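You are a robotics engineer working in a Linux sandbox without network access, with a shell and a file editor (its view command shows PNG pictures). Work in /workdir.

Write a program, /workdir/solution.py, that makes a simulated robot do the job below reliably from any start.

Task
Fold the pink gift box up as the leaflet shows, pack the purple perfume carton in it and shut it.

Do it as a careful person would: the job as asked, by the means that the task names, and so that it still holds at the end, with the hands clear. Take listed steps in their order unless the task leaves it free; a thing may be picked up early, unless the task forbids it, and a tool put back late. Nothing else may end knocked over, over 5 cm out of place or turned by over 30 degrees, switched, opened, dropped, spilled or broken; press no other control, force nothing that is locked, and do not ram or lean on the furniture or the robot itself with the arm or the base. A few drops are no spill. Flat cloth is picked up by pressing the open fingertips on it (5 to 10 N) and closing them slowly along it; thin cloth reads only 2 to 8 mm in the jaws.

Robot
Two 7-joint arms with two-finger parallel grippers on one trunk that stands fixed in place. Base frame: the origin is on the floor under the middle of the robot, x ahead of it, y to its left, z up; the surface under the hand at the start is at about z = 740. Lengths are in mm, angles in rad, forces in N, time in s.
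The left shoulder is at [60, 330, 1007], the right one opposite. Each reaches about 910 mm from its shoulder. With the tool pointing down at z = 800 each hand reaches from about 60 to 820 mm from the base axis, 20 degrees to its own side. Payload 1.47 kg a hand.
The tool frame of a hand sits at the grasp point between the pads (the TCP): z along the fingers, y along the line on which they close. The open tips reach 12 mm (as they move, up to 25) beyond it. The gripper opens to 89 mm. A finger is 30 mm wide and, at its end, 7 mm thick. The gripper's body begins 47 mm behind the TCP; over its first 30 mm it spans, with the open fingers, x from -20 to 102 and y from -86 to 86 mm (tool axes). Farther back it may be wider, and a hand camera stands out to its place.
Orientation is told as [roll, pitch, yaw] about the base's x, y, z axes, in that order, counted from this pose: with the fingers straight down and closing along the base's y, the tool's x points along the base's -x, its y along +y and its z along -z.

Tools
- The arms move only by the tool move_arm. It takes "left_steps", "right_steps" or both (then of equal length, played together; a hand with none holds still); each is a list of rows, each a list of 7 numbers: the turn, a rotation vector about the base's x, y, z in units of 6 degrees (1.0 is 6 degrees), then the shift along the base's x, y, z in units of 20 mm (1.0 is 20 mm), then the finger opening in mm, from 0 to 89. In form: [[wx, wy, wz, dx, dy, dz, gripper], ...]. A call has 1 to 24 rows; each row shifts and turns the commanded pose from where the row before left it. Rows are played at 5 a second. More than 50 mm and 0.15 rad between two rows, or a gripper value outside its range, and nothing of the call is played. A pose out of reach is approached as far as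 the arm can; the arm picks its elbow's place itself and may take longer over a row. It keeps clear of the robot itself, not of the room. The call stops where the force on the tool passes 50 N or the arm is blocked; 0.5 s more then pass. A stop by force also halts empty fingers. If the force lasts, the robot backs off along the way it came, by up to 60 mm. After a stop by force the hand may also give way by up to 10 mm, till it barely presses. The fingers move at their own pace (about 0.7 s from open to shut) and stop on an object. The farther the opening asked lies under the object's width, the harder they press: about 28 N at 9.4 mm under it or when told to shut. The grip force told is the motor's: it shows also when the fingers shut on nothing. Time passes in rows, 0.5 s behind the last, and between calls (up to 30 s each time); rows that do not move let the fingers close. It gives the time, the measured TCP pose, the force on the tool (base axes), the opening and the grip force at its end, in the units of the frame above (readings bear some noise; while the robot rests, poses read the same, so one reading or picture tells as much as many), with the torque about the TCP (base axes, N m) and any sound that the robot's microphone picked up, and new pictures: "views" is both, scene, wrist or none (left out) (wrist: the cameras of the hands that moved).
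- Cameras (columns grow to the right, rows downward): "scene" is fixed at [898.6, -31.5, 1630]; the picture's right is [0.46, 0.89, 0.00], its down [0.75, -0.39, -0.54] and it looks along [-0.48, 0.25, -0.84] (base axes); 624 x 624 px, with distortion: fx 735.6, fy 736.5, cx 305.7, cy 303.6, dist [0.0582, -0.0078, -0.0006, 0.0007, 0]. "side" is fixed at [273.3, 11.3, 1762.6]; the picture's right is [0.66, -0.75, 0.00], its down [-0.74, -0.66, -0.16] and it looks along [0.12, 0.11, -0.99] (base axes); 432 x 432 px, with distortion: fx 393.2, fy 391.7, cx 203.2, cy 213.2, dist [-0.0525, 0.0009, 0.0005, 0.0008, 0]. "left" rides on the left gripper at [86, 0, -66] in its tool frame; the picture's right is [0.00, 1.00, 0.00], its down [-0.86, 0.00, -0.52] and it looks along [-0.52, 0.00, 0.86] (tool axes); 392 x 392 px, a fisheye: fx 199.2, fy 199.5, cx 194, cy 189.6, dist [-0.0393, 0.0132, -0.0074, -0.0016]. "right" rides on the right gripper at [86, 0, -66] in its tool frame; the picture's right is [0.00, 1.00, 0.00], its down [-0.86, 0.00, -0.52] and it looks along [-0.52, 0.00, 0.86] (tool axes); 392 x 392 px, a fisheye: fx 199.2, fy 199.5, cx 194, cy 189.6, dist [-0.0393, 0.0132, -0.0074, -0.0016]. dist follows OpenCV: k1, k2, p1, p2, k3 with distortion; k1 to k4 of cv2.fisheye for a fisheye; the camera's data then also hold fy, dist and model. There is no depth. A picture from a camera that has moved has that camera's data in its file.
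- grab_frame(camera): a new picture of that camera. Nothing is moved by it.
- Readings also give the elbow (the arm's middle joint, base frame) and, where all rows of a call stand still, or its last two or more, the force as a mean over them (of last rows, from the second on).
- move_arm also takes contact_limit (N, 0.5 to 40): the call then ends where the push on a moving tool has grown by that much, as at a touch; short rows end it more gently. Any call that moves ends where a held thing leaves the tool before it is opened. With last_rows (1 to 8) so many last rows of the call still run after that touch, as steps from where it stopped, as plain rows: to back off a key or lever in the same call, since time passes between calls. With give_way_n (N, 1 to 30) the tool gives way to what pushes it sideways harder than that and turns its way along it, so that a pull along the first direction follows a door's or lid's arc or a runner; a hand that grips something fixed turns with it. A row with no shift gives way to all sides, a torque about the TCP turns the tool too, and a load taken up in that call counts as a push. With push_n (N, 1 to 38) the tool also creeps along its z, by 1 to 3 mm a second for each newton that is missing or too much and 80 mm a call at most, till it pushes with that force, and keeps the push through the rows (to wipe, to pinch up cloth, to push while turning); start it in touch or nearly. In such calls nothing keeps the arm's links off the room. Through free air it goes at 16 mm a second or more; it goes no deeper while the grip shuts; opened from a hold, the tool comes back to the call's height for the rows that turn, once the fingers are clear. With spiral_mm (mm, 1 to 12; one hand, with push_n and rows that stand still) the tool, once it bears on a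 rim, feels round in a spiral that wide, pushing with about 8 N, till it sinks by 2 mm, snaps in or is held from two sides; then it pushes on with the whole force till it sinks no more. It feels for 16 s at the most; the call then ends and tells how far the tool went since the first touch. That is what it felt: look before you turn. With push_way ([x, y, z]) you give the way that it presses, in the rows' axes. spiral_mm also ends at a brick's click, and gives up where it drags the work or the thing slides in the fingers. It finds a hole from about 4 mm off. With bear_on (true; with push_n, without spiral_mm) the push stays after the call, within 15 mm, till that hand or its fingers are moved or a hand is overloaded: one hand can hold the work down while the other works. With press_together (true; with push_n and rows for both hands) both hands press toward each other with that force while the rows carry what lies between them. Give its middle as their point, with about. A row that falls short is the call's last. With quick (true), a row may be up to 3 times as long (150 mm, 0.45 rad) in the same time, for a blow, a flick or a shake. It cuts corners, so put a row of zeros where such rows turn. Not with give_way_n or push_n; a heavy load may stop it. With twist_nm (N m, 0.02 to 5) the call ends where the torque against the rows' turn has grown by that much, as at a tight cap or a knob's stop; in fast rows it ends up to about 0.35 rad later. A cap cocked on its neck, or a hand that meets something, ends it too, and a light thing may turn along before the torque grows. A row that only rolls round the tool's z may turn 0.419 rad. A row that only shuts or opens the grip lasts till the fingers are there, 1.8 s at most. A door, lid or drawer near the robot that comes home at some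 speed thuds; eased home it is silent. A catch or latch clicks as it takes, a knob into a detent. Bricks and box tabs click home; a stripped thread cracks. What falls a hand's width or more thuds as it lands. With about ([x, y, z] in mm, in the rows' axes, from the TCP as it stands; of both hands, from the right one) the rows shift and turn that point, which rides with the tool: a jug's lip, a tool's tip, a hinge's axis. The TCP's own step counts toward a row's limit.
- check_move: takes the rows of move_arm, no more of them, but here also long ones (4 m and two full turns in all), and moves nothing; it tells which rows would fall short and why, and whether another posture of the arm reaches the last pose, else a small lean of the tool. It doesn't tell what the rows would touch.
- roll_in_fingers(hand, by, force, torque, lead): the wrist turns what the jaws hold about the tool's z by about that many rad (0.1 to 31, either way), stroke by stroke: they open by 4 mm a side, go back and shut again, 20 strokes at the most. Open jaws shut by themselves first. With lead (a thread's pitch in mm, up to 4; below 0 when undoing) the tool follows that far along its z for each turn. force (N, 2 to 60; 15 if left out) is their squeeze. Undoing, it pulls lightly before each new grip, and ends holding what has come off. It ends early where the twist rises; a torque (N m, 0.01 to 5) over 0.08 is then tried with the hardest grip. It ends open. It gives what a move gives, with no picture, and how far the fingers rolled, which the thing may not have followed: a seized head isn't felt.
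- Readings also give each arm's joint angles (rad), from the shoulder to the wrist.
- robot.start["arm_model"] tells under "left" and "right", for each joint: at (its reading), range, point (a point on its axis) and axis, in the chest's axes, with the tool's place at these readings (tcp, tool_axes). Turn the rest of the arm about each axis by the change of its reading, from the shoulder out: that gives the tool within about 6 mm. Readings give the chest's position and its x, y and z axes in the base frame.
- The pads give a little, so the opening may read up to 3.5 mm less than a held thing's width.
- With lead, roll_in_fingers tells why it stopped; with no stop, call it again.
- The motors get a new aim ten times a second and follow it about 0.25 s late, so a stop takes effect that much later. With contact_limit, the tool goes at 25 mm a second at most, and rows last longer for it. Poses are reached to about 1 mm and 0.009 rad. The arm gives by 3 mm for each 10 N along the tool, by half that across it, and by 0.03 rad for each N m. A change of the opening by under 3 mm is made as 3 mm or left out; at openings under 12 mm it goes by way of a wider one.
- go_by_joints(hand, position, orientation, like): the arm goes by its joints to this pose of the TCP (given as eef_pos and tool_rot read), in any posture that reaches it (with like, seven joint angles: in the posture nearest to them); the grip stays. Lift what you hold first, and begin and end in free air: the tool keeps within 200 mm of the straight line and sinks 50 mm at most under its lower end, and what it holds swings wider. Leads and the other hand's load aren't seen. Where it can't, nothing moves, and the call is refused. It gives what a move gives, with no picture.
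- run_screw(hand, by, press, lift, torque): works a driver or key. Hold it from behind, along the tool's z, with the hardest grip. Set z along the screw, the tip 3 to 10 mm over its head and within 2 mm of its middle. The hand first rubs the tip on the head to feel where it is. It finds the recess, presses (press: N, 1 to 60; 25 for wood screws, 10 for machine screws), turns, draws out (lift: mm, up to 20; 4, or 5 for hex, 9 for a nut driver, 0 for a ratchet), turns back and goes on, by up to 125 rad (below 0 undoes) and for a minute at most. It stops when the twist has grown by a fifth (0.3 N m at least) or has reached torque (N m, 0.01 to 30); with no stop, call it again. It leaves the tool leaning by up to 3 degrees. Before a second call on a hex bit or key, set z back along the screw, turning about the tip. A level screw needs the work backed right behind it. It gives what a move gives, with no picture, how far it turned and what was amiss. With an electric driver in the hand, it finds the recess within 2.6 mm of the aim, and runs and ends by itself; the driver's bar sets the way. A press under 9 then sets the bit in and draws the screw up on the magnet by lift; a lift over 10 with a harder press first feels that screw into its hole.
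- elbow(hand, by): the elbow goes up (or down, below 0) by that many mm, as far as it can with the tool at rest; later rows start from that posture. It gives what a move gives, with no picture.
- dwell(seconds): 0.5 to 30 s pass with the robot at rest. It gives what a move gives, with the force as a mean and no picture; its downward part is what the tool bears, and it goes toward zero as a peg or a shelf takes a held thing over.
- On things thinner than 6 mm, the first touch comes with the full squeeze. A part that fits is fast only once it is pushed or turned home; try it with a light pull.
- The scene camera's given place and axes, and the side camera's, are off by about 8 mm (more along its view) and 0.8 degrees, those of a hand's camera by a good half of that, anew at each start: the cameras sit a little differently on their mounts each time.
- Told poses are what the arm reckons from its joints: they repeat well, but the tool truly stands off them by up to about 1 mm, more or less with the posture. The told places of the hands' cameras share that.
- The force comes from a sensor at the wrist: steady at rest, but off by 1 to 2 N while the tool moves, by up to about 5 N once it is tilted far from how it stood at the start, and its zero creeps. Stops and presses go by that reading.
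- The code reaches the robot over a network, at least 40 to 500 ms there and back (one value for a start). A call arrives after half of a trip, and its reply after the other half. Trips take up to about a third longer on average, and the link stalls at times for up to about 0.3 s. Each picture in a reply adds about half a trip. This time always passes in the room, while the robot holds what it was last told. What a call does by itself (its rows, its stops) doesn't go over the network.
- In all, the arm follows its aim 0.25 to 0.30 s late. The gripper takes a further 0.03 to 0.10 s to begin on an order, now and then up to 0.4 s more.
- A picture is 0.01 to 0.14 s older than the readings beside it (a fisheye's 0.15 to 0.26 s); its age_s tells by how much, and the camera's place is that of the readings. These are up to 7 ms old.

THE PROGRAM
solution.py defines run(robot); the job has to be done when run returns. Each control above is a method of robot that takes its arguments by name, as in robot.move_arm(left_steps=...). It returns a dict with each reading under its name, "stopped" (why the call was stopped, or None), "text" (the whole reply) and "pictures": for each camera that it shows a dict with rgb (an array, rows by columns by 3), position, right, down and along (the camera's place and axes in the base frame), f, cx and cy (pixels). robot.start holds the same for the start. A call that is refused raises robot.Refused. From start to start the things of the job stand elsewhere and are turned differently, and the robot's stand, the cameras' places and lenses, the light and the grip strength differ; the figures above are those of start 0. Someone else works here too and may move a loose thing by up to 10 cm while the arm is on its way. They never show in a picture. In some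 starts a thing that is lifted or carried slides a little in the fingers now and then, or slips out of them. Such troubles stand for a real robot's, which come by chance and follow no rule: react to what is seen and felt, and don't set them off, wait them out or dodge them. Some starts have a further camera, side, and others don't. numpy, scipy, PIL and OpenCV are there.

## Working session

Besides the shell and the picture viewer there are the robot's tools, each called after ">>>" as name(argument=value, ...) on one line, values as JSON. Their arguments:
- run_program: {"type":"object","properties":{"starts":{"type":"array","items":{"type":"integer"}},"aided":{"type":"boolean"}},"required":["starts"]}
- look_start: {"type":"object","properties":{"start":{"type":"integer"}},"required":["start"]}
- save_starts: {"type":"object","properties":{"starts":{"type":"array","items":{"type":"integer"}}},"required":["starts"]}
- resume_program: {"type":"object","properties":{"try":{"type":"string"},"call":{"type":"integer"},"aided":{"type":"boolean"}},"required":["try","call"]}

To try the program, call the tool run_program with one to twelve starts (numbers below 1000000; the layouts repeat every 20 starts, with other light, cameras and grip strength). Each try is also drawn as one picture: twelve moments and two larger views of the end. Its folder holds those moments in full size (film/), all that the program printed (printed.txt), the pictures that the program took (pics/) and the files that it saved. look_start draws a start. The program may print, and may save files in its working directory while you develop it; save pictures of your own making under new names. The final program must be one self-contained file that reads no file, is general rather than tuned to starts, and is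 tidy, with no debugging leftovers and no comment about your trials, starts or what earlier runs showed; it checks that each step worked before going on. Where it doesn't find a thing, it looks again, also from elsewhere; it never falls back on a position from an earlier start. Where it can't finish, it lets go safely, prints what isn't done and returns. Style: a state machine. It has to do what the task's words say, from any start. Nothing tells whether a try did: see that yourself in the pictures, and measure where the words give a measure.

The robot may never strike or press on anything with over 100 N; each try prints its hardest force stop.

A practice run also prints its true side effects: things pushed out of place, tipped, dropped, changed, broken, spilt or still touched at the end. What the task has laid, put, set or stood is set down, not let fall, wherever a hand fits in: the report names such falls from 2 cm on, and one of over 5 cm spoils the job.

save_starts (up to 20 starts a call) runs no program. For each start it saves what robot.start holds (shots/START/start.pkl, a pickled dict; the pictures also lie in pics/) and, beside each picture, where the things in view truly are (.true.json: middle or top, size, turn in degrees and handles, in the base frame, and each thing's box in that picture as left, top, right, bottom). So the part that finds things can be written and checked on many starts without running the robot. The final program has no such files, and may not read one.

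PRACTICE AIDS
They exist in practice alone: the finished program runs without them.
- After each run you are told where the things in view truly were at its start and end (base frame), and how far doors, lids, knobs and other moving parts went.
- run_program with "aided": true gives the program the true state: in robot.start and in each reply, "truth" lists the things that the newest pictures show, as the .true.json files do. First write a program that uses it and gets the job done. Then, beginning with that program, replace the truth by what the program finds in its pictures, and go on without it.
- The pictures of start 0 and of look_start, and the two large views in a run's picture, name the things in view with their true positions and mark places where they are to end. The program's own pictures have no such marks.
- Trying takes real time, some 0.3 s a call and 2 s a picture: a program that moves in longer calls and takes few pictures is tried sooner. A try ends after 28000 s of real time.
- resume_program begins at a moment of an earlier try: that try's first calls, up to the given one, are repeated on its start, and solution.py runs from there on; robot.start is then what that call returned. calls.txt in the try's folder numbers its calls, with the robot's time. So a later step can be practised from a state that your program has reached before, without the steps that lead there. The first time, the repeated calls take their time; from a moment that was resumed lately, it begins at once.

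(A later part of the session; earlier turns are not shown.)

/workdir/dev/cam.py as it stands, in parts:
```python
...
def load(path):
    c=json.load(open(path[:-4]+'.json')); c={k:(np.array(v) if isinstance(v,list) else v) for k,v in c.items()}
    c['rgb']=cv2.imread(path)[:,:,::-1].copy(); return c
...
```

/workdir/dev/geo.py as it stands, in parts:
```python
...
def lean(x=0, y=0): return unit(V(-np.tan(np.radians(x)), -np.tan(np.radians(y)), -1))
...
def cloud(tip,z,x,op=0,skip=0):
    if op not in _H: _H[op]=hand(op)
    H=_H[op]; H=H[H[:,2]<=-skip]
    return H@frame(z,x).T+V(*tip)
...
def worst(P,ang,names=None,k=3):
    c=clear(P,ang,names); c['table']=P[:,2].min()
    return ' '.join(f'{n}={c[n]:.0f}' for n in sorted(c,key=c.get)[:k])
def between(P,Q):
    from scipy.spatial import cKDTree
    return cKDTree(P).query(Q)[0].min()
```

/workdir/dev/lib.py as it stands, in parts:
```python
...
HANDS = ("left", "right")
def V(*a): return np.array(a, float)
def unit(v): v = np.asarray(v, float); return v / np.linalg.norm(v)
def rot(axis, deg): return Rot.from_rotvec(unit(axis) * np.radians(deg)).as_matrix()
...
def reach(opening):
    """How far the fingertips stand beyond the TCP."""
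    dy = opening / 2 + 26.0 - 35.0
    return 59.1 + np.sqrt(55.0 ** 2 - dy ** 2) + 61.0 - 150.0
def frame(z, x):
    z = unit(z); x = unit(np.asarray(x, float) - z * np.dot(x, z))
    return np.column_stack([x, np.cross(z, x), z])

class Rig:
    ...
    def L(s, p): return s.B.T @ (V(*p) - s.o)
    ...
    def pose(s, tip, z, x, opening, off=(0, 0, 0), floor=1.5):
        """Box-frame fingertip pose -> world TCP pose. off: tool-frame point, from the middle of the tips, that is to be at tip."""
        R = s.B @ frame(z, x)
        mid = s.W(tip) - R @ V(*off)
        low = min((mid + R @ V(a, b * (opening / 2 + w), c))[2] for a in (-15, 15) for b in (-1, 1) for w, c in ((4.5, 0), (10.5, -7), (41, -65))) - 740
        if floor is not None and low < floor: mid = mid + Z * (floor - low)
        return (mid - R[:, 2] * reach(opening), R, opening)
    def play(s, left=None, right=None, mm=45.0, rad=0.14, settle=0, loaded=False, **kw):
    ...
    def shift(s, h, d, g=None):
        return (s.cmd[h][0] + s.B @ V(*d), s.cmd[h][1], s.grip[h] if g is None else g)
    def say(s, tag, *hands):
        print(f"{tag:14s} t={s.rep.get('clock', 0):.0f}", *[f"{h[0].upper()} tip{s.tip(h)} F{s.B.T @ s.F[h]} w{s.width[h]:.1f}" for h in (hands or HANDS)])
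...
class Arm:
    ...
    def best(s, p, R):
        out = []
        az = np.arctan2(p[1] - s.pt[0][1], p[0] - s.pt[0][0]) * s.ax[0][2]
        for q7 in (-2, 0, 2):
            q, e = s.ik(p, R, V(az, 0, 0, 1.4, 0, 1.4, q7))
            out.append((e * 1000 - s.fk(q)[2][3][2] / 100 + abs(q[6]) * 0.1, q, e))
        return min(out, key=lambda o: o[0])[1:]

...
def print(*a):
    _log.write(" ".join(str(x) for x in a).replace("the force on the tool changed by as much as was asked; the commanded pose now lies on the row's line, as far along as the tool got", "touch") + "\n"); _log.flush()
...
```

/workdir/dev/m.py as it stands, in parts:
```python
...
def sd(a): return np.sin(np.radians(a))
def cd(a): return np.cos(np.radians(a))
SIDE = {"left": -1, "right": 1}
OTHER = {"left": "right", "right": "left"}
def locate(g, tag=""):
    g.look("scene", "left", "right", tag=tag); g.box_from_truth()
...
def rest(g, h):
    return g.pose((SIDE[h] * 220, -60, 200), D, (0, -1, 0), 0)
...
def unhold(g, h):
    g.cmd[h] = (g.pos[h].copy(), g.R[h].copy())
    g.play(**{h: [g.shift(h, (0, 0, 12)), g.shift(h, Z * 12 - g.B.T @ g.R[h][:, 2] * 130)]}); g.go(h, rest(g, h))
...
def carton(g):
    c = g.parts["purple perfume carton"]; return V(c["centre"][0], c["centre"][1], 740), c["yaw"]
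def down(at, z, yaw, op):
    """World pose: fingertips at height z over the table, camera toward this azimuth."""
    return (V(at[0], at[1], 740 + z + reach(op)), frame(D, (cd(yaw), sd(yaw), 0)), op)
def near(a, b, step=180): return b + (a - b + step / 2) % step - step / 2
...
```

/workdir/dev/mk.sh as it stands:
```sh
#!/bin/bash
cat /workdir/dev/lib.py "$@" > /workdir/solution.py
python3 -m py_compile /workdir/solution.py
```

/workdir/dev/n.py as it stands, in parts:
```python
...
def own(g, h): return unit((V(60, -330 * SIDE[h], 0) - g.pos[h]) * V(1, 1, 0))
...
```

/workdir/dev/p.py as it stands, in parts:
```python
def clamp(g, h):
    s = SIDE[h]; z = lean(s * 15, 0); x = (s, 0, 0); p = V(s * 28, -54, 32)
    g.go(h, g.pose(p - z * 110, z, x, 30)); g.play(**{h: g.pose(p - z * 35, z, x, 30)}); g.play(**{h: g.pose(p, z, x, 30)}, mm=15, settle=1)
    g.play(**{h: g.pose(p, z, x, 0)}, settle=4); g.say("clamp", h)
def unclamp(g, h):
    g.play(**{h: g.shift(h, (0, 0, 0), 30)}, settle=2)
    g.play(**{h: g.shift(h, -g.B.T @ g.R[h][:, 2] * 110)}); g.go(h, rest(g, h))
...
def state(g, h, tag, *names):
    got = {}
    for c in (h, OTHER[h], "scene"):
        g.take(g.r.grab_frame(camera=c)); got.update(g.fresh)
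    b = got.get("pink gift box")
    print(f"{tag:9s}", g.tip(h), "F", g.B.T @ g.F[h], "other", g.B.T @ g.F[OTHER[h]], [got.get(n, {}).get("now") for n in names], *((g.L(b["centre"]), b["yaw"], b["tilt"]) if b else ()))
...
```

```bash
cd /workdir
grep -n "" runs/056_start3/calls.txt | sed -n '560,590p' | cut -c1-110
cat >> dev/p.py <<'E'
def tuck_pose(g, h, back, t, op, r=12):
    s = SIDE[h]; hinge = V(s * 25, 54 + 104.6 * sd(back), 54.5 + 104.6 * cd(back)); e = V(0, -sd(t - back), cd(t - back))
    return g.pose(hinge + e * r, -e, (s, 0, 0), op)
def fold_tuck(g, h):
    back = -g.parts["lid"]["now"]; T = lambda *a, **k: tuck_pose(g, h, *a, **k)
    g.go(h, T(back, 0, 60, 90)); g.play(**{h: T(back, 0, 60, 16)}, mm=20, settle=1); g.play(**{h: T(back, 0, 0)}, settle=4)
    state(g, h, f"pinch {g.width[h]}", "tuck flap", "lid", "back wall")
    last = (back, 0)
    for nxt in ((35, 35), (62, 70), (62, 112)):
        g.play(**{h: [T(b, t, 0) for b, t in np.linspace(last, nxt, 8)[1:]]}, settle=1, loaded=True); last = nxt
        state(g, h, f"{nxt}", "tuck flap", "lid", "back wall")
    g.play(**{h: [T(b, t, 0) for b, t in np.linspace(last, (33, 60), 8)[1:]]}, settle=1)
    g.play(**{h: T(33, 60, 40, 15)}, settle=3); g.play(**{h: T(33, 60, 40, 90)}); state(g, h, "free", "tuck flap", "lid", "back wall")
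    g.go(h, rest(g, h))
def pack(g):
    at, yaw = carton(g); yaw = near(yaw, 70); h = "right"
    g.go(h, down(at, 140, yaw, 85)); g.play(right=down(at, 18, yaw, 85), mm=20, settle=1)
    p, R, _ = down(at, 18, yaw, 50)
    g.play(right=(p, R, 60)); g.play(right=(p, R, 48), settle=3); print("grip", g.width[h], g.rep["right_grasp_force"])
    g.play(right=g.shift(h, (0, 0, 20)), mm=10, settle=2); print("weight", g.F[h])
    P = lambda x, y, z: g.pose((x, y, z), D, (-1, 0, 0), 48)
    g.play(right=[P(230, -30, 40), P(190, -30, 90), P(0, -25, 90), P(0, -6, 85)], mm=25, settle=1); state(g, h, "over", "lid")
    g.play(right=P(0, -6, 28), mm=10, settle=1); state(g, h, "low", "lid")
    g.play(right=P(0, -6, 17), mm=3, contact_limit=4); state(g, h, "set", "lid")
    g.play(right=g.shift(h, (0, 0, 0), 60), settle=2); state(g, h, "open", "lid")
    g.play(right=[g.shift(h, (0, 0, 50)), g.shift(h, (0, -30, 130))]); g.go(h, rest(g, h)); locate(g, "packed"); print(g.L(g.parts["purple perfume carton"]["centre"]))
E
cat > dev/r7.py <<'E'
def run(robot):
    g = Rig(robot); locate(g)
    clamp(g, "left"); fold_tuck(g, "right"); unclamp(g, "left"); locate(g, "tuck done")
    pack(g)
E
dev/mk.sh dev/m.py dev/n.py dev/o.py dev/p.py dev/r7.py
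```

```text
560:560 815.3 s grab_frame
561:561 815.5 s grab_frame
562:562 817.6 s move_arm
563:563 817.7 s grab_frame
564:564 817.8 s grab_frame
565:565 817.9 s grab_frame
566:566 820.0 s move_arm
567:567 820.1 s grab_frame
568:568 820.2 s grab_frame
569:569 820.4 s grab_frame
570:570 823.5 s move_arm
571:571 823.6 s grab_frame
572:572 823.7 s grab_frame
573:573 823.8 s grab_frame
574:574 825.1 s move_arm
575:575 830.6 s move_arm
576:576 834.1 s move_arm
577:577 835.5 s move_arm
578:578 836.7 s move_arm
579:579 842.2 s move_arm
580:580 847.7 s move_arm
581:581 847.8 s grab_frame
582:582 847.9 s grab_frame
583:583 848.0 s grab_frame
```

>>> resume_program(try="056_start3", call=583, aided=true)

```text
start 3: the program ran to its end; ended at 951 s after 77 calls; force stops 0; side effects: none; picture: runs/057_start3/film.png
truly, at the start (base frame, mm): pink gift box middle [475.0, 142.0, 741.0], turned -97.0 degrees; purple perfume carton middle [557.0, -112.0, 758.0], turned 21.0 degrees; pink gift box inside top [479.0, 142.0, 743.0], turned -97.0 degrees; pink gift box right inner wall middle [452.0, -36.0, 741.0], turned to 0.0 degrees (shut 90.0, open 0.0); pink gift box right wall top middle [456.0, -7.0, 741.0], turned to 0.0 degrees (shut 90.0, open 0.0); pink gift box right back ear middle [539.0, 19.0, 741.0], turned to 0.0 degrees (shut 90.0, open 0.0); pink gift box right outer wall middle [460.0, 23.0, 741.0], turned to -0.0 degrees (shut 90.0, open 0.0); pink gift box right lid wing middle [622.0, 21.0, 741.0], turned to 0.0 degrees (shut 90.0, open 0.0); pink gift box right front ear middle [382.0, 40.0, 741.0], turned to -0.0 degrees (shut 90.0, open 0.0); pink gift box left front ear middle [411.0, 265.0, 741.0], turned to -0.0 degrees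 (shut 90.0, open 0.0); pink gift box front wall middle [396.0, 152.0, 741.0], turned to 0.0 degrees (shut 90.0, open 0.0); pink gift box left outer wall middle [491.0, 261.0, 741.0], turned to -0.0 degrees (shut 90.0, open 0.0); pink gift box back wall middle [555.0, 132.0, 741.0], turned to -0.0 degrees (shut 90.0, open 0.0); pink gift box left wall top middle [494.0, 291.0, 741.0], turned to 0.0 degrees (shut 90.0, open 0.0); pink gift box left inner wall middle [498.0, 320.0, 741.0], turned to 0.0 degrees (shut 90.0, open 0.0); pink gift box lid middle [633.0, 122.0, 741.0], turned to -0.0 degrees (shut 90.0, open 0.0)
truly, at the end (base frame, mm): pink gift box middle [515.0, 139.0, 741.0], turned -86.0 degrees; purple perfume carton middle [508.0, 139.0, 761.0], turned 94.0 degrees; pink gift box inside top [518.0, 140.0, 743.0], turned -86.0 degrees; pink gift box left lid wing middle [563.0, 224.0, 851.0], turned to 95.0 degrees (shut 90.0, open 0.0); pink gift box right lid wing middle [576.0, 64.0, 851.0], turned to 96.5 degrees (shut 90.0, open 0.0); pink gift box left wall top middle [508.0, 229.0, 794.0], turned to 93.5 degrees (shut 90.0, open 0.0); pink gift box right wall top middle [521.0, 49.0, 794.0], turned to 93.0 degrees (shut 90.0, open 0.0); pink gift box left outer wall middle [507.0, 233.0, 768.0], turned to 89.5 degrees (shut 90.0, open 0.0); pink gift box right outer wall middle [522.0, 46.0, 768.0], turned to 89.5 degrees (shut 90.0, open 0.0); pink gift box left inner wall middle [508.0, 225.0, 768.0], turned to 85.7 degrees (shut 90.0, open 0.0); pink gift box right inner wall middle [521.0, 53.0, 768.0], turned to 86.2 degrees (shut 90.0, open 0.0); pink gift box tuck flap middle [613.0, 147.0, 914.0], turned to -0.6 degrees (shut 90.0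, open 0.0); pink gift box lid middle [587.0, 145.0, 844.0], turned to -19.4 degrees (shut 90.0, open 0.0); pink gift box front wall middle [461.0, 135.0, 768.0], turned to 89.9 degrees (shut 90.0, open 0.0); pink gift box back wall middle [569.0, 143.0, 768.0], turned to 89.3 degrees (shut 90.0, open 0.0); gift box leaflet middle [846.0, 35.0, 873.0], turned -91.0 degrees
truly, parts that move: pink gift box right inner wall turns from 90 (shut) to 0 (open) degrees: 0 at the start, 0 to 86.2 on the way, 86.2 at the end; pink gift box right wall top turns from 90 (shut) to 0 (open) degrees: 0 at the start, 0 to 93 on the way, 93 at the end; pink gift box right back ear turns from 90 (shut) to 0 (open) degrees: 0 at the start, 0 to 89.5 on the way, 89.5 at the end; pink gift box right outer wall turns from 90 (shut) to 0 (open) degrees: -0 at the start, -0 to 89.5 on the way, 89.5 at the end; pink gift box right lid wing turns from 90 (shut) to 0 (open) degrees: 0 at the start, 0 to 172 on the way, 96.5 at the end; pink gift box right front ear turns from 90 (shut) to 0 (open) degrees: -0 at the start, -0 to 89.5 on the way, 89.5 at the end; pink gift box left front ear turns from 90 (shut) to 0 (open) degrees: -0 at the start, -0 to -0 on the way, -0 at the end; pink gift box front wall turns from 90 (shut) to 0 (open) degrees: 0 at the start, 0 to 91.4 on the way, 89.9 at the end
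```

```bash
cd /workdir; dev/lg; tail -1 $(ls -d runs/* | tail -1)/calls.txt
```

```text
/workdir/runs/057_start3/
  >  BW=89 FW=90 LIW=86 LLW=95 LOW=90 LWT=94 lid=-19 RIW=86 RLW=96 ROW=90 RWT=93 box (array([512., 138.,   1.]), -86.0, 0)
clamp          t=864 L tip[-28.4 -53.5  31. ] F[0.3 0.7 0.3] w2.9
   OFF right 93.5 1.595
   OFF right 95.2 1.568
   OFF right 94.7 1.54
pinch 0.0 [ 89.6  54.6 218.9] F [0.7 0.2 0.1] other [0.5 0.8 0.7] [-0.0, -19.2, 89.3] [-1.   0.1  2. ] -86.0 0
   OFF right 104.9 1.473
(35, 35)  [ 88.   55.2 216.2] F [-0.  -0.2  0. ] other [0.1 0.5 1. ] [-0.0, -19.2, 89.4] [-1.   0.1  2. ] -86.0 0
   OFF right 105.1 1.475
(62, 70)  [ 88.5  85.8 178.7] F [ 0.9  0.1 -0.1] other [0.5 0.8 0.2] [-0.0, -19.2, 89.4] [-1.   0.1  2. ] -86.0 0
   OFF right 105.4 1.471
(62, 112) [ 88.7  78.9 171.1] F [ 0.8  0.3 -0.6] other [0.4 0.7 0.2] [-0.0, -19.2, 89.4] [-1.   0.1  2. ] -86.0 0
   OFF right 105.3 1.472
free      [ 26.7  69.9 221.2] F [ 0.8  0.4 -0.3] other [ 0.5  0.6 -0.2] [-0.6, -19.1, 89.0] [-1.   0.1  2. ] -86.0 0
  > tuck done BW=89 FW=90 LIW=86 LLW=95 LOW=90 LWT=94 lid=-19 RBE=90 RIW=86 RLW=96 ROW=90 RWT=93 TF=-1 box (array([-1. ,  0.1,  1. ]), -86.0, 0)
grip 52.0 16.7
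weight [ 0.5 -0.6 -2.8]
over      [ 0.3 -5.1 85.3] F [ 0.8  0.1 -2.8] other [0.9 0.1 0.3] [-19.1] [0. 0. 1.] -86.0 0
low       [ 0.5 -6.5 29.7] F [ 0.7  0.2 -3.2] other [0.8 0.  0.4] [-19.1] [0. 0. 1.] -86.0 0
   STOPPED: stopped in row 5 (right hand): the force on the tool changed by as much as was asked; the commanded pose now l
set       [-0.2 -5.7 21.4] F [ 0.7  0.6 -2.5] other [ 0.9 -0.1  0.4] [-19.2] [0.1 1.  1. ] -86.0 0
open      [-0.3 -5.8 22.9] F [ 0.7 -0.2 -0.2] other [0.8 0.  0.3] [-19.4] [0.2 3.  1. ] -86.0 0
  > packed BW=89 FW=90 LIW=86 LLW=95 LOW=90 LWT=94 lid=-19 RFE=90 RIW=86 RLW=96 ROW=90 RWT=93 TF=-1 box (array([0.2, 3. , 1. ]), -86.0, 0)
[-0.5 -7.  21. ]
660 950.5 s grab_frame
```

```bash
cd /workdir; ls runs | tail -3; head -22 runs/057_start3/trace.txt | cut -c1-220; sed -n '584,600p' runs/057_start3/calls.txt; cat runs/057_start3/printed.txt | tail -5
```

```text
055_start3
056_start3
057_start3
854.0 l [-138.8  -57.4  168.1] F[0.4 0.6 0.4] q[ 21 -15 -16 139   3  54 -39] r [216.7 -61.2 199.8] F[ 0.7 -0.  -0.5] q[  18    1   13  116    0   63 -152]
859.4 l [-55.7 -53.4 137.4] F[0.5 0.9 0.2] q[ 12  -8   1 138  20  47  93] r [216.7 -61.1 199.8] F[ 0.8  0.3 -0.5] q[  18    1   13  116    0   63 -152]
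860.5 l [-37.6 -53.8  66. ] F[0.4 0.5 0.4] q[ 14   2   2 142  26  34  89] r [216.7 -61.2 199.8] F[ 0.8  0.4 -0.5] q[  18    1   13  116    0   63 -152]
862.0 l [-27.6 -54.6  32.2] F[0.3 0.7 0. ] q[ 15   8   4 142  30  27  87] r [216.7 -61.2 199.8] F[ 0.6  0.3 -0.3] q[  18    1   13  116    0   63 -152]
863.7 l [-28.4 -53.5  31. ] F[0.3 0.7 0.3] q[ 15   8   4 141  29  28  87] r [216.7 -61.2 199.8] F[ 0.6  0.6 -0.5] q[  18    1   13  116    0   63 -152]
869.2 l [-28.4 -53.4  31. ] F[0.5 0.9 0.2] q[ 15   8   4 141  29  28  87] r [ 91.   56.4 225.7] F[ 0.5  0.4 -0.3] q[ 34  58  -2  25   8 106  29]
870.0 l [-28.3 -53.4  31. ] F[0.4 1.1 0.2] q[ 15   8   4 141  29  28  87] r [ 91.2  56.5 225.4] F[ 0.4  0.4 -0.2] q[ 34  58  -1  24   8 107  30]
870.9 l [-28.3 -53.4  31. ] F[0.6 1.1 0.1] q[ 15   8   4 141  29  28  87] r [ 91.   56.4 225. ] F[ 0.4  0.4 -0.1] q[ 34  58  -1  24   8 107  30]
871.7 l [-28.3 -53.4  31. ] F[0.6 1.1 0.2] q[ 15   8   4 141  29  28  87] r [ 89.9  56.1 223.7] F[ 0.9  0.2 -0.3] q[ 34  58  -1  24   8 107  32]
872.5 l [-28.3 -53.4  31. ] F[0.6 1.  0.2] q[ 15   8   4 141  29  28  87] r [ 90.   56.2 223.8] F[ 0.7  0.2 -0.3] q[ 34  58  -1  24   8 107  32]
873.9 l [-28.3 -53.4  31. ] F[0.5 1.  0.3] q[ 15   8   4 141  29  28  87] r [ 89.6  54.5 218.9] F[0.5 0.2 0. ] q[ 34  58  -2  25   8 106  33]
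874.8 l [-28.3 -53.4  31. ] F[0.5 0.8 0.7] q[ 15   8   4 141  29  28  87] r [ 89.6  54.6 218.9] F[0.7 0.2 0.1] q[ 34  58  -2  25   8 106  33]
876.4 l [-28.4 -53.4  31. ] F[0.1 0.5 1. ] q[ 15   8   4 141  29  28  87] r [ 88.   55.2 216.2] F[-0.  -0.2  0. ] q[ 34  62  -2  18   8 109  37]
879.1 l [-28.4 -53.5  31. ] F[0.5 0.8 0.2] q[ 15   8   4 141  29  28  87] r [ 88.5  85.8 178.7] F[ 0.9  0.1 -0.1] q[36 47 -5 52  6 83 35]
881.7 l [-28.4 -53.6  31. ] F[0.4 0.7 0.2] q[ 15   8   4 141  29  28  87] r [ 88.7  78.9 171.1] F[ 0.8  0.3 -0.6] q[ 63  21 -26 111 -36  21  74]
884.4 l [-28.3 -53.5  31. ] F[0.3 0.5 0.2] q[ 15   8   4 141  29  28  87] r [ 88.5  46.4 214.7] F[ 0.6  0.3 -0.6] q[ 49  21 -11  93  -5  53  44]
885.2 l [-28.3 -53.5  31. ] F[0.4 0.6 0. ] q[ 15   8   4 141  29  28  87] r [ 88.5  46.7 214.7] F[ 0.8  0.1 -0.6] q[ 50  21 -11  93  -5  53  44]
888.6 l [-28.4 -53.4  31.3] F[0.5 0.8 1.4] q[ 15   8   4 141  29  28  87] r [ 25.3 104.1 155.2] F[ 1.  -0.8  0.8] q[ 66  39 -30  85   1  39 130]
889.7 l [-28.3 -53.6  31. ] F[ 0.5  0.6 -0.2] q[ 15   8   4 141  29  28  87] r [ 26.7  69.9 221.2] F[ 0.8  0.4 -0.3] q[ 71  30 -33  88  -2  46 132]
895.6 l [-28.2 -53.7  31. ] F[0.4 0.7 0.2] q[ 15   8   4 141  29  28  87] r [149.2 -15.4 208.1] F[ 0.5  0.7 -0.5] q[ 42  10  -5 106  -3  58 -49]
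899.8 l [-28.2 -53.7  31. ] F[0.6 0.9 0.1] q[ 15   8   4 141  29  28  87] r [217.  -60.6 200.8] F[ 0.6 -0.2  0. ] q[  33    1   -1  116    0   63 -153]
900.6 l [-28.2 -53.7  31. ] F[0.6 0.9 0.1] q[ 15   8   4 141  29  28  87] r [216.7 -60.5 201. ] F[ 0.9  0.3 -0.1] q[  33    1   -1  116    0   63 -153]
584 848.2 s grab_frame
585 848.3 s grab_frame
586 848.5 s grab_frame
587 854.0 s move_arm
588 859.4 s move_arm
589 860.5 s move_arm
590 862.0 s move_arm
591 863.7 s move_arm
592 869.2 s move_arm
593 870.0 s move_arm
594 870.9 s move_arm
595 871.7 s move_arm
596 872.5 s move_arm
597 873.9 s move_arm
598 874.8 s move_arm
599 874.9 s grab_frame
600 875.0 s grab_frame
```

View /workdir/runs/057_start3/film.png

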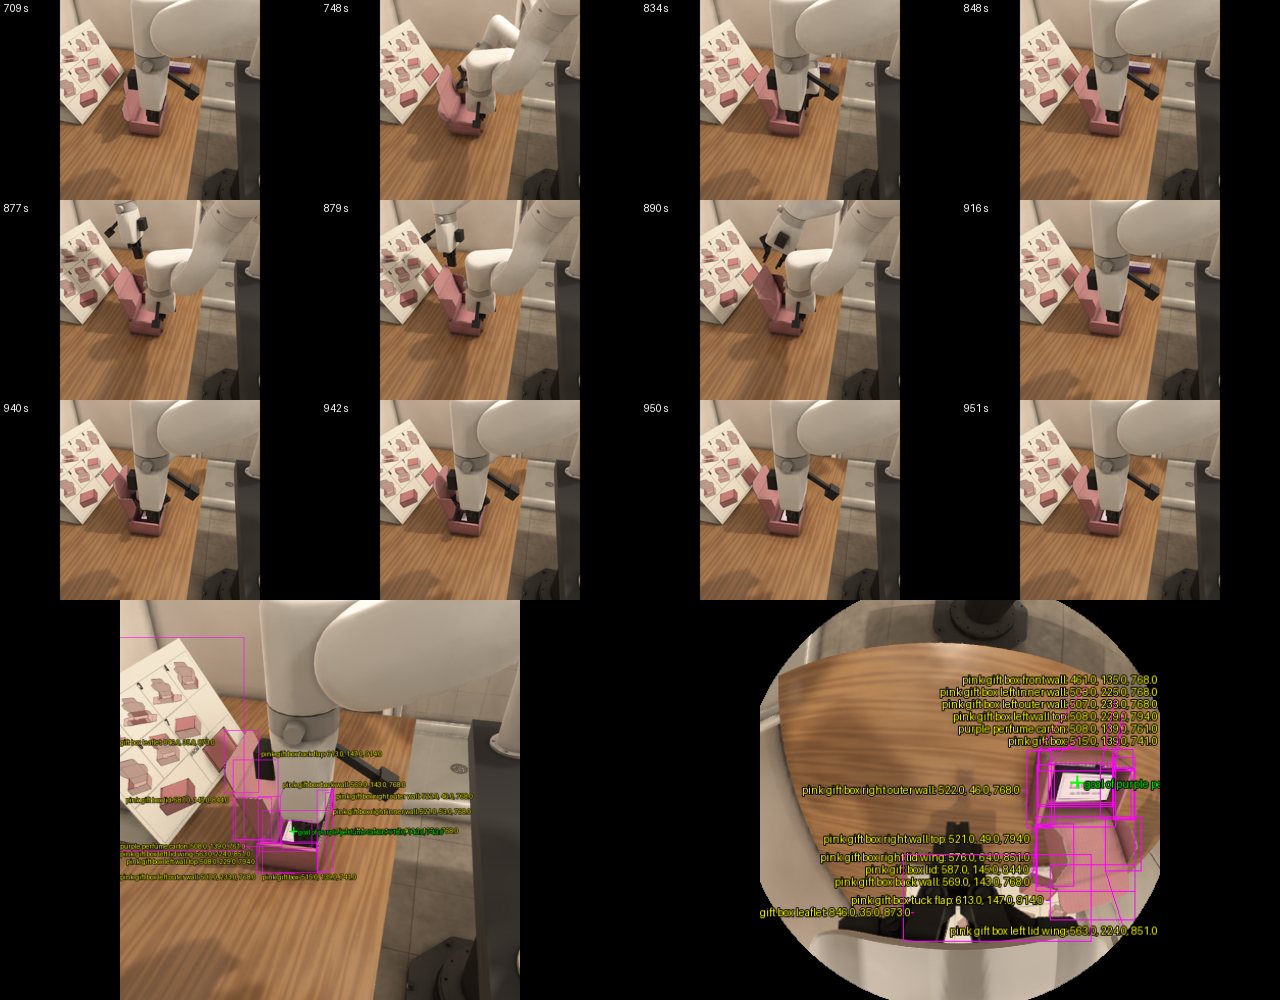

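```bash
cd /workdir
cat > dev/t_tuck.py <<'E'
exec(open('/workdir/dev/geo.py').read())
import pickle
src=open('/workdir/dev/lib.py').read(); exec('class Arm'+src.split('class Arm')[1].split('def _arms')[0])
m=pickle.load(open("/workdir/shots/0/start.pkl","rb"))["arm_model"]; arm={h:Arm(m[h],V(0,0,1007)) for h in HANDS}
base = dict(front=90, back=90, LA=90, LB=90, LC=90, RA=90, RB=90, RC=90, Lfrontear=90, Rfrontear=90, Lbackear=90, Rbackear=90, Lwing=95, Rwing=95)
B=rot(Z,-90)
def ik(h,o,p,z,x,op):
    R=B@frame(z,x); q,e=arm[h].best(o+B@p-R[:,2]*reach(op),R); return f"{np.degrees(q).round().astype(int)} {e:.3f}"
def tuck_pose(s, back, t, r=12, side=0):
    hinge = V(s * 25, 54 + 104.6 * sd(back), 54.5 + 104.6 * cd(back)); e = V(0, -sd(t - back), cd(t - back))
    return hinge + e * r, -(e*cd(side)+X*s*sd(side)), V(s, 0, 0)
if __name__=="__main__":
  H = cloud((28, -54, 32), lean(15, 0), (1, 0, 0), 0)
  for o in (V(505,140,740),V(440,140,740)):
    for side in (0,20):
      print(o,side)
      for back,t,r in ((5,0,75),(20,0,75),(20,0,12),(35,35,12),(62,70,12),(62,112,12),(33,60,12),(33,60,75)):
        p,z,x=tuck_pose(-1,back,t,r,side); P=cloud(p,z,x,4)
        print(' ',back,t,r,ik('left',o,p,z,x,0), worst(cloud(p,z,x,4,12),{**base,'lid':-back,'tuck':t},['lid','Lwing','Rwing']), round(between(P,H)))
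E
python3 dev/t_tuck.py
```

```text
[505. 140. 740.] 0
  5 0 75 [ 17  17   0  89   2  79 107] 0.000 lid=88 Lwing=100 Rwing=129 69
  20 0 75 [ 13  53   2  32   4 114 106] 0.000 lid=88 Lwing=100 Rwing=129 113
  20 0 12 [ 14  40   1  64   5  95 104] 0.000 lid=25 Lwing=50 Rwing=95 86
  35 35 12 [ 17  24   0  94   0  62 106] 0.000 lid=25 Lwing=47 Rwing=93 71
  62 70 12 [ 17  26   0  99  -3  47 108] 0.000 lid=25 Lwing=40 Rwing=89 80
  62 112 12 [  11   17    4  121 -122   15 -138] 0.000 lid=18 Lwing=24 Rwing=79 6
  33 60 12 [ 20   8  -2 126 -22  21 126] 0.000 lid=25 Lwing=42 Rwing=90 26
  33 60 75 [ 16  -2   4 128 -18  29 124] 0.000 Lwing=76 lid=88 Rwing=110 36
[505. 140. 740.] 20
  5 0 75 [ 8 13  1 97 21 73 92] 0.000 lid=82 Lwing=93 Rwing=136 82
  20 0 75 [  4  40   3  58  21  98 100] 0.000 lid=82 Lwing=93 Rwing=136 122
  20 0 12 [ 5 35  2 76 21 86 96] 0.000 lid=19 Lwing=43 Rwing=102 96
  35 35 12 [  7  22   2 100  23  57  87] 0.000 lid=19 Lwing=40 Rwing=99 93
  62 70 12 [  8  25   3 104  25  43  81] 0.000 lid=19 Lwing=28 Rwing=95 98
  62 112 12 [ 26  18  -9 121 143  14 -41] 0.000 Lwing=12 lid=13 Rwing=94 44
  33 60 12 [ 14   7   2 128  43  18  63] 0.000 lid=19 Lwing=34 Rwing=96 60
  33 60 75 [ 16  -4  -1 132  32  24  74] 0.000 Lwing=70 lid=82 Rwing=117 73
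[440. 140. 740.] 0
  5 0 75 [ 19   5   0 105   2  75 109] 0.000 lid=88 Lwing=100 Rwing=129 69
  20 0 75 [ 15  29   0  73   5  97 105] 0.000 lid=88 Lwing=100 Rwing=129 113
  20 0 12 [ 16  25   0  88   5  86 105] 0.000 lid=25 Lwing=50 Rwing=95 86
  35 35 12 [ 19  12   0 110   0  58 108] 0.000 lid=25 Lwing=47 Rwing=93 71
  62 70 12 [ 19  15   0 115  -4  42 111] 0.000 lid=25 Lwing=40 Rwing=89 80
  62 112 12 [  15    8    4  134 -125   18 -132] 0.000 lid=18 Lwing=24 Rwing=79 6
  33 60 12 [ 13  -3   7 139 -26  20 132] 0.000 lid=25 Lwing=42 Rwing=90 26
  33 60 75 [ 18 -14   5 140 -18  30 127] 0.000 Lwing=76 lid=88 Rwing=110 36
[440. 140. 740.] 20
  5 0 75 [ 12   1  -2 113  22  69  92] 0.000 lid=82 Lwing=93 Rwing=136 82
  20 0 75 [ 6 23  2 84 22 90 97] 0.000 lid=82 Lwing=93 Rwing=136 122
  20 0 12 [ 7 21  1 97 22 80 94] 0.000 lid=19 Lwing=43 Rwing=102 96
  35 35 12 [ 10  10   0 116  25  53  86] 0.000 lid=19 Lwing=40 Rwing=99 93
  62 70 12 [ 10  14   2 119  29  39  79] 0.000 lid=19 Lwing=28 Rwing=95 98
  62 112 12 [ 33   8 -15 133 154  16 -51] 0.000 Lwing=12 lid=13 Rwing=94 44
  33 60 12 [ 21  -3  -2 141  46  15  63] 0.000 lid=19 Lwing=34 Rwing=96 60
  33 60 75 [ 20 -16  -2 145  30  22  78] 0.000 Lwing=70 lid=82 Rwing=117 73
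```

```bash
cd /workdir; cat >> dev/p.py <<'E'
def fold_tuck(g, h):
    back = -g.parts["lid"]["now"]; T = lambda *a, **k: tuck_pose(g, h, *a, **k)
    g.go(h, T(back, 0, 60, 75)); g.play(**{h: T(back, 0, 60, 16)}, mm=20, settle=1); g.play(**{h: T(back, 0, 0)}, settle=4)
    state(g, h, f"pinch {g.width[h]}", "tuck flap", "lid", "back wall")
    last = (back, 0)
    for nxt in ((35, 35), (60, 70), (60, 92)):
        g.play(**{h: [T(b, t, 0) for b, t in np.linspace(last, nxt, 8)[1:]]}, settle=1, loaded=True); last = nxt
        state(g, h, f"{nxt}", "tuck flap", "lid", "back wall")
    g.play(**{h: [T(b, t, 0) for b, t in np.linspace(last, (29, 46), 8)[1:]]}, settle=1)
    g.play(**{h: T(29, 46, 40, 15)}, settle=3); g.play(**{h: T(29, 46, 40, 80)}); state(g, h, "free", "tuck flap", "lid", "back wall")
    g.go(h, rest(g, h))
def hold_wall(g, h, n=25):
    s = SIDE[h]; z = lean(s * 45, 0); x = (0, 1, 0)
    P = lambda up: g.pose((s * 91.5, -5, 56 + up), z, x, 0, off=frame(z, x).T @ (V(s * cd(45), 0, -sd(45)) * 4.5))
    g.go(h, g.pose((s * 190, -5, 150), z, x, 0)); g.play(**{h: P(15)}); g.play(**{h: P(3)}, mm=5, settle=1)
    g.bear(h, n, push_way=[float(v) for v in unit(0.33 * own(g, h) - Z)]); g.say("hold", h)
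def on_lid(phi, d, off=1.5):
    return V(54 - (104.6 - d) * sd(phi) + off * cd(phi), 54.5 + (104.6 - d) * cd(phi) + off * sd(phi))
def on_tuck(phi, t, r):
    return on_lid(phi, 0, 0) + r * V(-sd(phi + t), cd(phi + t)) + 1.5 * V(cd(phi + t), sd(phi + t))
def shut(g, h):
    s = SIDE[h]
    def rear(b, gam, op):
        m = b - op / 2 * V(cd(gam), sd(gam)); return g.pose((-s * 25, *m), (0, sd(gam), -cd(gam)), (s, 0, 0), op)
    def vee(phi, t, r=28, d=25):
        b = on_lid(phi, d); u = b - on_tuck(phi, t, r)
        return rear(b, np.degrees(np.arctan2(u[1], u[0])), float(round(np.linalg.norm(u))))
    S = lambda tag: state(g, h, tag, "lid", "tuck flap", "left lid wing", "right lid wing", "front wall")
    phi = g.parts["lid"]["now"]; b = on_lid(phi, 5, 18)
    g.go(h, rear(b + V(0, 70), -8, 89)); g.play(**{h: rear(b, -8, 89)}, mm=20, settle=1); S("behind")
    for a0, a1 in ((phi, 15), (15, 40), (40, 57)):
        g.play(**{h: [rear(on_lid(a, np.interp(a, (-20, 10), (5, 25))), np.interp(a, (20, 57), (-8, -16)), 89) for a in np.linspace(a0, a1, 8)[1:]]}, settle=1); S(f"lid {a1}")
    g.play(**{h: [rear(on_lid(57, 25), -16, op) for op in (80, 71, 62, 53)]}, settle=2); S("narrow")
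    for t0, t1 in ((40, 75), (75, 112)):
        g.play(**{h: [vee(57, t) for t in np.linspace(t0, t1, 7)[1:]]}, settle=2, loaded=True); S(f"tuck {t1}")
    g.play(**{h: [vee(a, t) for a, t in np.linspace((57, 112), (72, 106), 7)[1:]]}, settle=1, loaded=True); S("entered")
    g.play(**{h: [rear(on_lid(72, 25), gam, float(round(op))) for gam, op in np.linspace((36, 36), (20, 66), 6)[1:]]}, settle=2, loaded=True); S("opened")
    unhold(g, OTHER[h])
    g.play(**{h: [rear(on_lid(a, 25), gam, 66) for a, gam in np.linspace((72, 20), (86, 10), 6)[1:]]}, settle=1, loaded=True); S("86")
    g.play(**{h: [rear(on_lid(a, 25), 10, 66) for a in (88, 90, 92)]}, settle=2, loaded=True); S("92")
    g.play(**{h: [rear(on_lid(a, 25), 10, 66) for a in np.linspace(90, 50, 12)]}, settle=2); S("released")
    g.play(**{h: g.shift(h, (s * 30, 0, 70))}); g.go(h, rest(g, h))
E
cat > dev/r7.py <<'E'
def run(robot):
    g = Rig(robot); locate(g)
    clamp(g, "right"); fold_tuck(g, "left"); unclamp(g, "right"); locate(g, "tuck done")
    pack(g)
    hold_wall(g, "right"); locate(g, "held"); shut(g, "left"); locate(g, "shut")
E
dev/mk.sh dev/m.py dev/n.py dev/o.py dev/p.py dev/r7.py
cat > /tmp/t.py <<'E'
exec(open('/workdir/dev/t_tuck.py').read().split('if __name__')[0])
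exec('def on_lid'+open('/workdir/dev/p.py').read().split('def on_lid')[1].split('def shut')[0])
def rear(b, gam, op):
    m = b - op / 2 * V(cd(gam), sd(gam)); return V(25,*m), V(0, sd(gam), -cd(gam)), V(-1, 0, 0), op
def vee(phi, t, r=28, d=25):
    b = on_lid(phi, d); u = b - on_tuck(phi, t, r)
    return rear(b, np.degrees(np.arctan2(u[1], u[0])), float(round(np.linalg.norm(u))))
H=cloud((91.5-3.2,-5,56+3.2),lean(45,0),(0,1,0)); o=V(510,140,740)
print(ik('right',o,V(88,-5,59),lean(45,0),(0,1,0),0), worst(H,{**base,'lid':72,'tuck':100}))
for phi,t,P in [(-29,46,rear(on_lid(-29,5,18)+V(0,70),-8,89)),(-29,46,rear(on_lid(-29,5,18),-8,89))]+[(a,46,rear(on_lid(a, np.interp(a, (-20, 10), (5, 25))), np.interp(a, (20, 57), (-8, -16)), 89)) for a in (-29,-10,10,30,57)]+[(57,46,rear(on_lid(57,25),-16,53))]+[(a,t,vee(a,t)) for a,t in ((57,46),(57,75),(57,112),(72,106))]+[(72,99,rear(on_lid(72,25),20,66)),(90,90,rear(on_lid(90,25),10,66))]:
    C=cloud(*P); A={**base,'lid':phi,'tuck':t}
    print(phi,t,P[0],round(np.degrees(np.arcsin(P[1][1]))),P[3],ik('left',o,*P),worst(C,A),'| upper',worst(cloud(*P,skip=40),A,k=2),round(between(C,H)))
E
python3 /tmp/t.py
```

```text
[ 28  26   3 118  76  38 -34] 0.000 RB=-0 RA=1 lid=2
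-29 46 [ 25.   74.  209.1] -8 89 [ 21  26   0  82   3  79 110] 0.000 tuck=28 lid=57 Rwing=73 | upper tuck=63 lid=100 94
-29 46 [ 25.   74.  139.1] -8 89 [ 21  29   0  90   3  69 110] 0.000 tuck=5 lid=14 Rwing=42 | upper tuck=5 lid=34 63
-29 46 [ 25.   59.5 147.1] -8 89 [ 22  25   0  93   3  69 110] 0.000 lid=-1 tuck=-1 Rwing=40 | upper tuck=11 lid=37 62
-10 46 [ 25.   27.5 152. ] -8 89 [ 23  19   0 101   3  67 111] 0.000 lid=-0 tuck=0 Rwing=40 | upper tuck=13 lid=30 63
10 46 [ 25.   -2.4 139.3] -8 89 [ 24  15   0 109   4  63 112] 0.000 lid=-0 tuck=8 Rwing=40 | upper tuck=14 lid=20 66
30 46 [ 25.  -28.3 132. ] -10 89 [ 25  13   0 113   5  63 113] 0.000 lid=-0 tuck=16 Rwing=40 | upper tuck=29 lid=29 62
57 46 [ 25.  -54.7 111.4] -16 89 [ 25  15   0 114   7  65 111] 0.000 lid=-0 tuck=23 Rwing=40 | upper lid=41 tuck=43 52
57 46 [ 25.  -37.4 106.4] -16 53 [ 24  18   0 110   7  68 111] 0.000 lid=-0 tuck=7 Rwing=40 | upper lid=41 tuck=43 53
57 46 [ 25.  -36.7 102.9] -9 50.0 [ 26  13   0 118   4  58 113] 0.000 lid=-0 tuck=0 Rwing=40 | upper lid=39 tuck=40 53
57 75 [ 25.  -33.8  96.5] 7 44.0 [ 28   4   0 133  -5  37 123] 0.000 lid=-0 tuck=0 front=37 | upper tuck=33 lid=33 53
57 112 [ 25.  -26.1  91.7] 27 32.0 [ 24   0   3 145 -51  16 164] 0.000 tuck=-0 lid=-0 front=28 | upper tuck=25 lid=25 52
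72 106 [ 25.  -34.5  69.8] 39 34.0 [  27    3    1  145 -100   18 -146] 0.000 tuck=-0 lid=-0 front=1 | upper tuck=26 lid=26 47
72 99 [ 25.  -52.3  69.2] 20 66 [ 27   2   2 146 -35  17 151] 0.000 lid=-0 tuck=19 front=28 | upper tuck=34 lid=34 47
90 90 [ 25.  -58.1  50.3] 10 66 [ 30   7   0 141 -12  24 131] 0.000 lid=-0 tuck=23 front=27 | upper lid=43 tuck=46 38
```

```bash
cd /workdir; python3 - <<'E'
s=open('/workdir/dev/p.py').read()
old='''        m = b - op / 2 * V(cd(gam), sd(gam)); return g.pose((-s * 25, *m), (0, sd(gam), -cd(gam)), (s, 0, 0), op)'''
new='''        m = b - op / 2 * V(cd(gam), sd(gam))
        return g.pose((-s * 12, *m), V(0, sd(gam), -cd(gam)) * cd(22) - X * s * sd(22), (s, 0, 0), op, off=(15, 0, 0))'''
assert old in s; open('/workdir/dev/p.py','w').write(s.replace(old,new))
s=open('/tmp/t.py').read()
s=s.replace("return V(25,*m), V(0, sd(gam), -cd(gam)), V(-1, 0, 0), op","z=V(0, sd(gam), -cd(gam)) * cd(22) + X * sd(22); return V(12,*m)-frame(z,(-1,0,0))[:,0]*15, z, V(-1, 0, 0), op")
open('/tmp/t.py','w').write(s)
E
python3 /tmp/t.py; dev/mk.sh dev/m.py dev/n.py dev/o.py dev/p.py dev/r7.py
```

```text
[ 28  26   3 118  76  38 -34] 0.000 RB=-0 RA=1 lid=2
-29 46 [ 25.9  74.7 214.6] -7 89 [12 20  2 93 24 71 96] 0.000 tuck=28 lid=57 Rwing=83 | upper tuck=42 lid=81 102
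-29 46 [ 25.9  74.7 144.6] -7 89 [12 24  2 99 26 62 92] 0.000 tuck=-1 lid=14 Lwing=16 | upper tuck=-1 lid=14 64
-29 46 [ 25.9  60.3 152.6] -7 89 [ 12  21   2 102  26  62  92] 0.000 lid=-1 tuck=-1 Lwing=22 | upper tuck=2 Lwing=22 65
-10 46 [ 25.9  28.3 157.5] -7 89 [ 14  15   1 110  27  60  92] 0.000 tuck=-1 lid=-0 Lwing=21 | upper tuck=-1 Lwing=21 66
10 46 [ 25.9  -1.6 144.9] -7 89 [ 16  11   0 118  28  56  91] 0.000 tuck=-1 lid=-0 Lwing=12 | upper tuck=-1 Lwing=12 66
30 46 [ 25.9 -27.3 137.6] -9 89 [ 17   9   0 122  29  56  91] 0.000 lid=-0 tuck=4 Lwing=11 | upper tuck=4 lid=7 63
57 46 [ 25.9 -53.2 116.8] -15 89 [ 17  10   0 123  30  59  91] 0.000 lid=-0 tuck=17 Lwing=18 | upper tuck=17 lid=17 59
57 46 [ 25.9 -35.9 111.8] -15 53 [ 15  13   1 118  29  61  92] 0.000 lid=-0 tuck=7 Lwing=28 | upper tuck=27 lid=27 59
57 46 [ 25.9 -35.8 108.4] -8 50.0 [ 18   8   0 126  31  52  88] 0.000 lid=-0 tuck=0 Lwing=26 | upper tuck=25 lid=25 60
57 75 [ 25.9 -34.5 102.1] 6 44.0 [ 25   1  -3 139  37  30  80] 0.000 lid=-0 tuck=0 Lwing=22 | upper tuck=20 lid=20 60
57 112 [ 25.9 -28.7  96.7] 25 32.0 [ 39   0  -5 145  87   4  33] 0.000 tuck=-0 lid=-0 Lwing=19 | upper tuck=16 lid=16 57
72 106 [ 25.9 -38.   74.2] 36 34.0 [ 27  10  -6 162 -15 -37 119] 0.000 tuck=-0 lid=-0 front=0 | upper tuck=16 lid=16 50
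72 99 [ 25.9 -54.2  74.5] 18 66 [ 43   1 -11 148  73   9  48] 0.000 lid=-0 tuck=17 Lwing=19 | upper tuck=17 lid=17 50
90 90 [ 25.9 -59.1  55.8] 9 66 [ 29   4  -2 145  54  19  66] 0.000 lid=-0 tuck=23 LA=24 | upper LA=24 front=24 46
```

```bash
cd /workdir; python3 - <<'E'
s=open('/workdir/dev/p.py').read()
s=s.replace("* cd(22) - X * s * sd(22)","* cd(6) - X * s * sd(6)").replace("r=28, d=25","r=27, d=38")
s=s.replace("np.interp(a, (-20, 10), (5, 25))","np.interp(a, (-20, 10, 40), (5, 22, 38))").replace("on_lid(57, 25), -16, op) for op in (80, 71, 62, 53)","on_lid(57, 38), -19, op) for op in (80, 71, 62)").replace("(-8, -16)","(-8, -19)")
s=s.replace("on_lid(72, 25), gam, float(round(op))) for gam, op in np.linspace((36, 36), (20, 66), 6)","on_lid(72, 38), gam, float(round(op))) for gam, op in np.linspace((24, 43), (15, 70), 6)")
s=s.replace("on_lid(a, 25), gam, 66) for a, gam in np.linspace((72, 20), (86, 10), 6)","on_lid(a, 38), gam, 70) for a, gam in np.linspace((72, 15), (86, 8), 6)").replace("on_lid(a, 25), 10, 66","on_lid(a, 38), 8, 70")
s=s.replace("g.pose((-s * 12, *m)","g.pose((-s * 15, *m)")
open('/workdir/dev/p.py','w').write(s)
s=open('/tmp/t.py').read()
s=s.replace("cd(22) + X * sd(22)","cd(6) + X * sd(6)").replace("r=28, d=25","r=27, d=38").replace("np.interp(a, (-20, 10), (5, 25))","np.interp(a, (-20, 10, 40), (5, 22, 38))").replace("on_lid(57,25),-16,53","on_lid(57,38),-19,62").replace("(-8, -16)","(-8, -19)").replace("on_lid(72,25),20,66","on_lid(72,38),15,70").replace("on_lid(90,25),10,66","on_lid(90,38),8,70").replace("V(12,*m)","V(15,*m)")
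open('/tmp/t.py','w').write(s)
E
python3 /tmp/t.py; dev/mk.sh dev/m.py dev/n.py dev/o.py dev/p.py dev/r7.py
```

```text
[ 28  26   3 118  76  38 -34] 0.000 RB=-0 RA=1 lid=2
-29 46 [ 29.9  74.2 210.6] -8 89 [ 19  24   1  85   8  76 107] 0.000 tuck=28 lid=57 Rwing=73 | upper tuck=63 lid=100 92
-29 46 [ 29.9  74.2 140.6] -8 89 [ 19  27   1  92   9  66 106] 0.000 tuck=1 lid=14 Rwing=38 | upper tuck=1 lid=34 58
-29 46 [ 29.9  59.8 148.6] -8 89 [ 19  24   1  96   9  66 106] 0.000 tuck=-1 lid=-1 Rwing=36 | upper tuck=3 lid=36 58
-10 46 [ 29.9  27.9 154.5] -8 89 [ 21  18   1 103   9  64 107] 0.000 lid=-0 tuck=-0 Rwing=36 | upper tuck=6 lid=31 59
10 46 [ 29.9  -2.7 143.9] -8 89 [ 22  14   0 111  10  60 108] 0.000 lid=-0 tuck=7 Lwing=35 | upper tuck=8 lid=22 61
30 46 [ 29.9 -24.1 127.6] -11 89 [ 23  13   0 114  11  61 107] 0.000 lid=-0 tuck=19 Lwing=28 | upper tuck=23 lid=25 60
57 46 [ 29.9 -42.6 108. ] -19 89 [ 22  18   1 111  14  67 106] 0.000 lid=-0 tuck=19 Rwing=36 | upper tuck=40 lid=40 47
57 46 [ 29.9 -29.8 103.6] -19 62 [ 21  20   1 107  13  69 106] 0.000 lid=-0 tuck=5 Rwing=36 | upper tuck=41 lid=42 47
57 46 [ 29.9 -30.2 100.9] -14 61.0 [ 22  16   1 113  12  62 106] 0.000 tuck=-0 lid=-0 Rwing=36 | upper tuck=38 lid=39 47
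57 75 [ 29.9 -27.9  94.8] -3 54.0 [ 25  10   0 125   9  46 109] 0.000 lid=-0 tuck=0 Rwing=36 | upper tuck=31 lid=31 47
57 112 [ 29.9 -21.   90.2] 10 40.0 [ 27   5   0 136   2  28 115] 0.000 lid=-0 tuck=0 front=30 | upper tuck=20 lid=20 47
72 106 [ 29.9 -28.8  69.7] 23 42.0 [ 26   4  -2 147 -33   7 146] 0.000 tuck=-0 lid=-0 front=3 | upper tuck=21 lid=21 42
72 99 [ 29.9 -43.1  69. ] 15 70 [ 28   4   0 145  -7  15 124] 0.000 lid=0 front=21 tuck=25 | upper tuck=35 lid=35 42
90 90 [ 29.9 -47.5  52.7] 8 70 [ 28   8   0 140   4  22 115] 0.000 lid=-0 front=26 tuck=30 | upper lid=42 front=46 40
```

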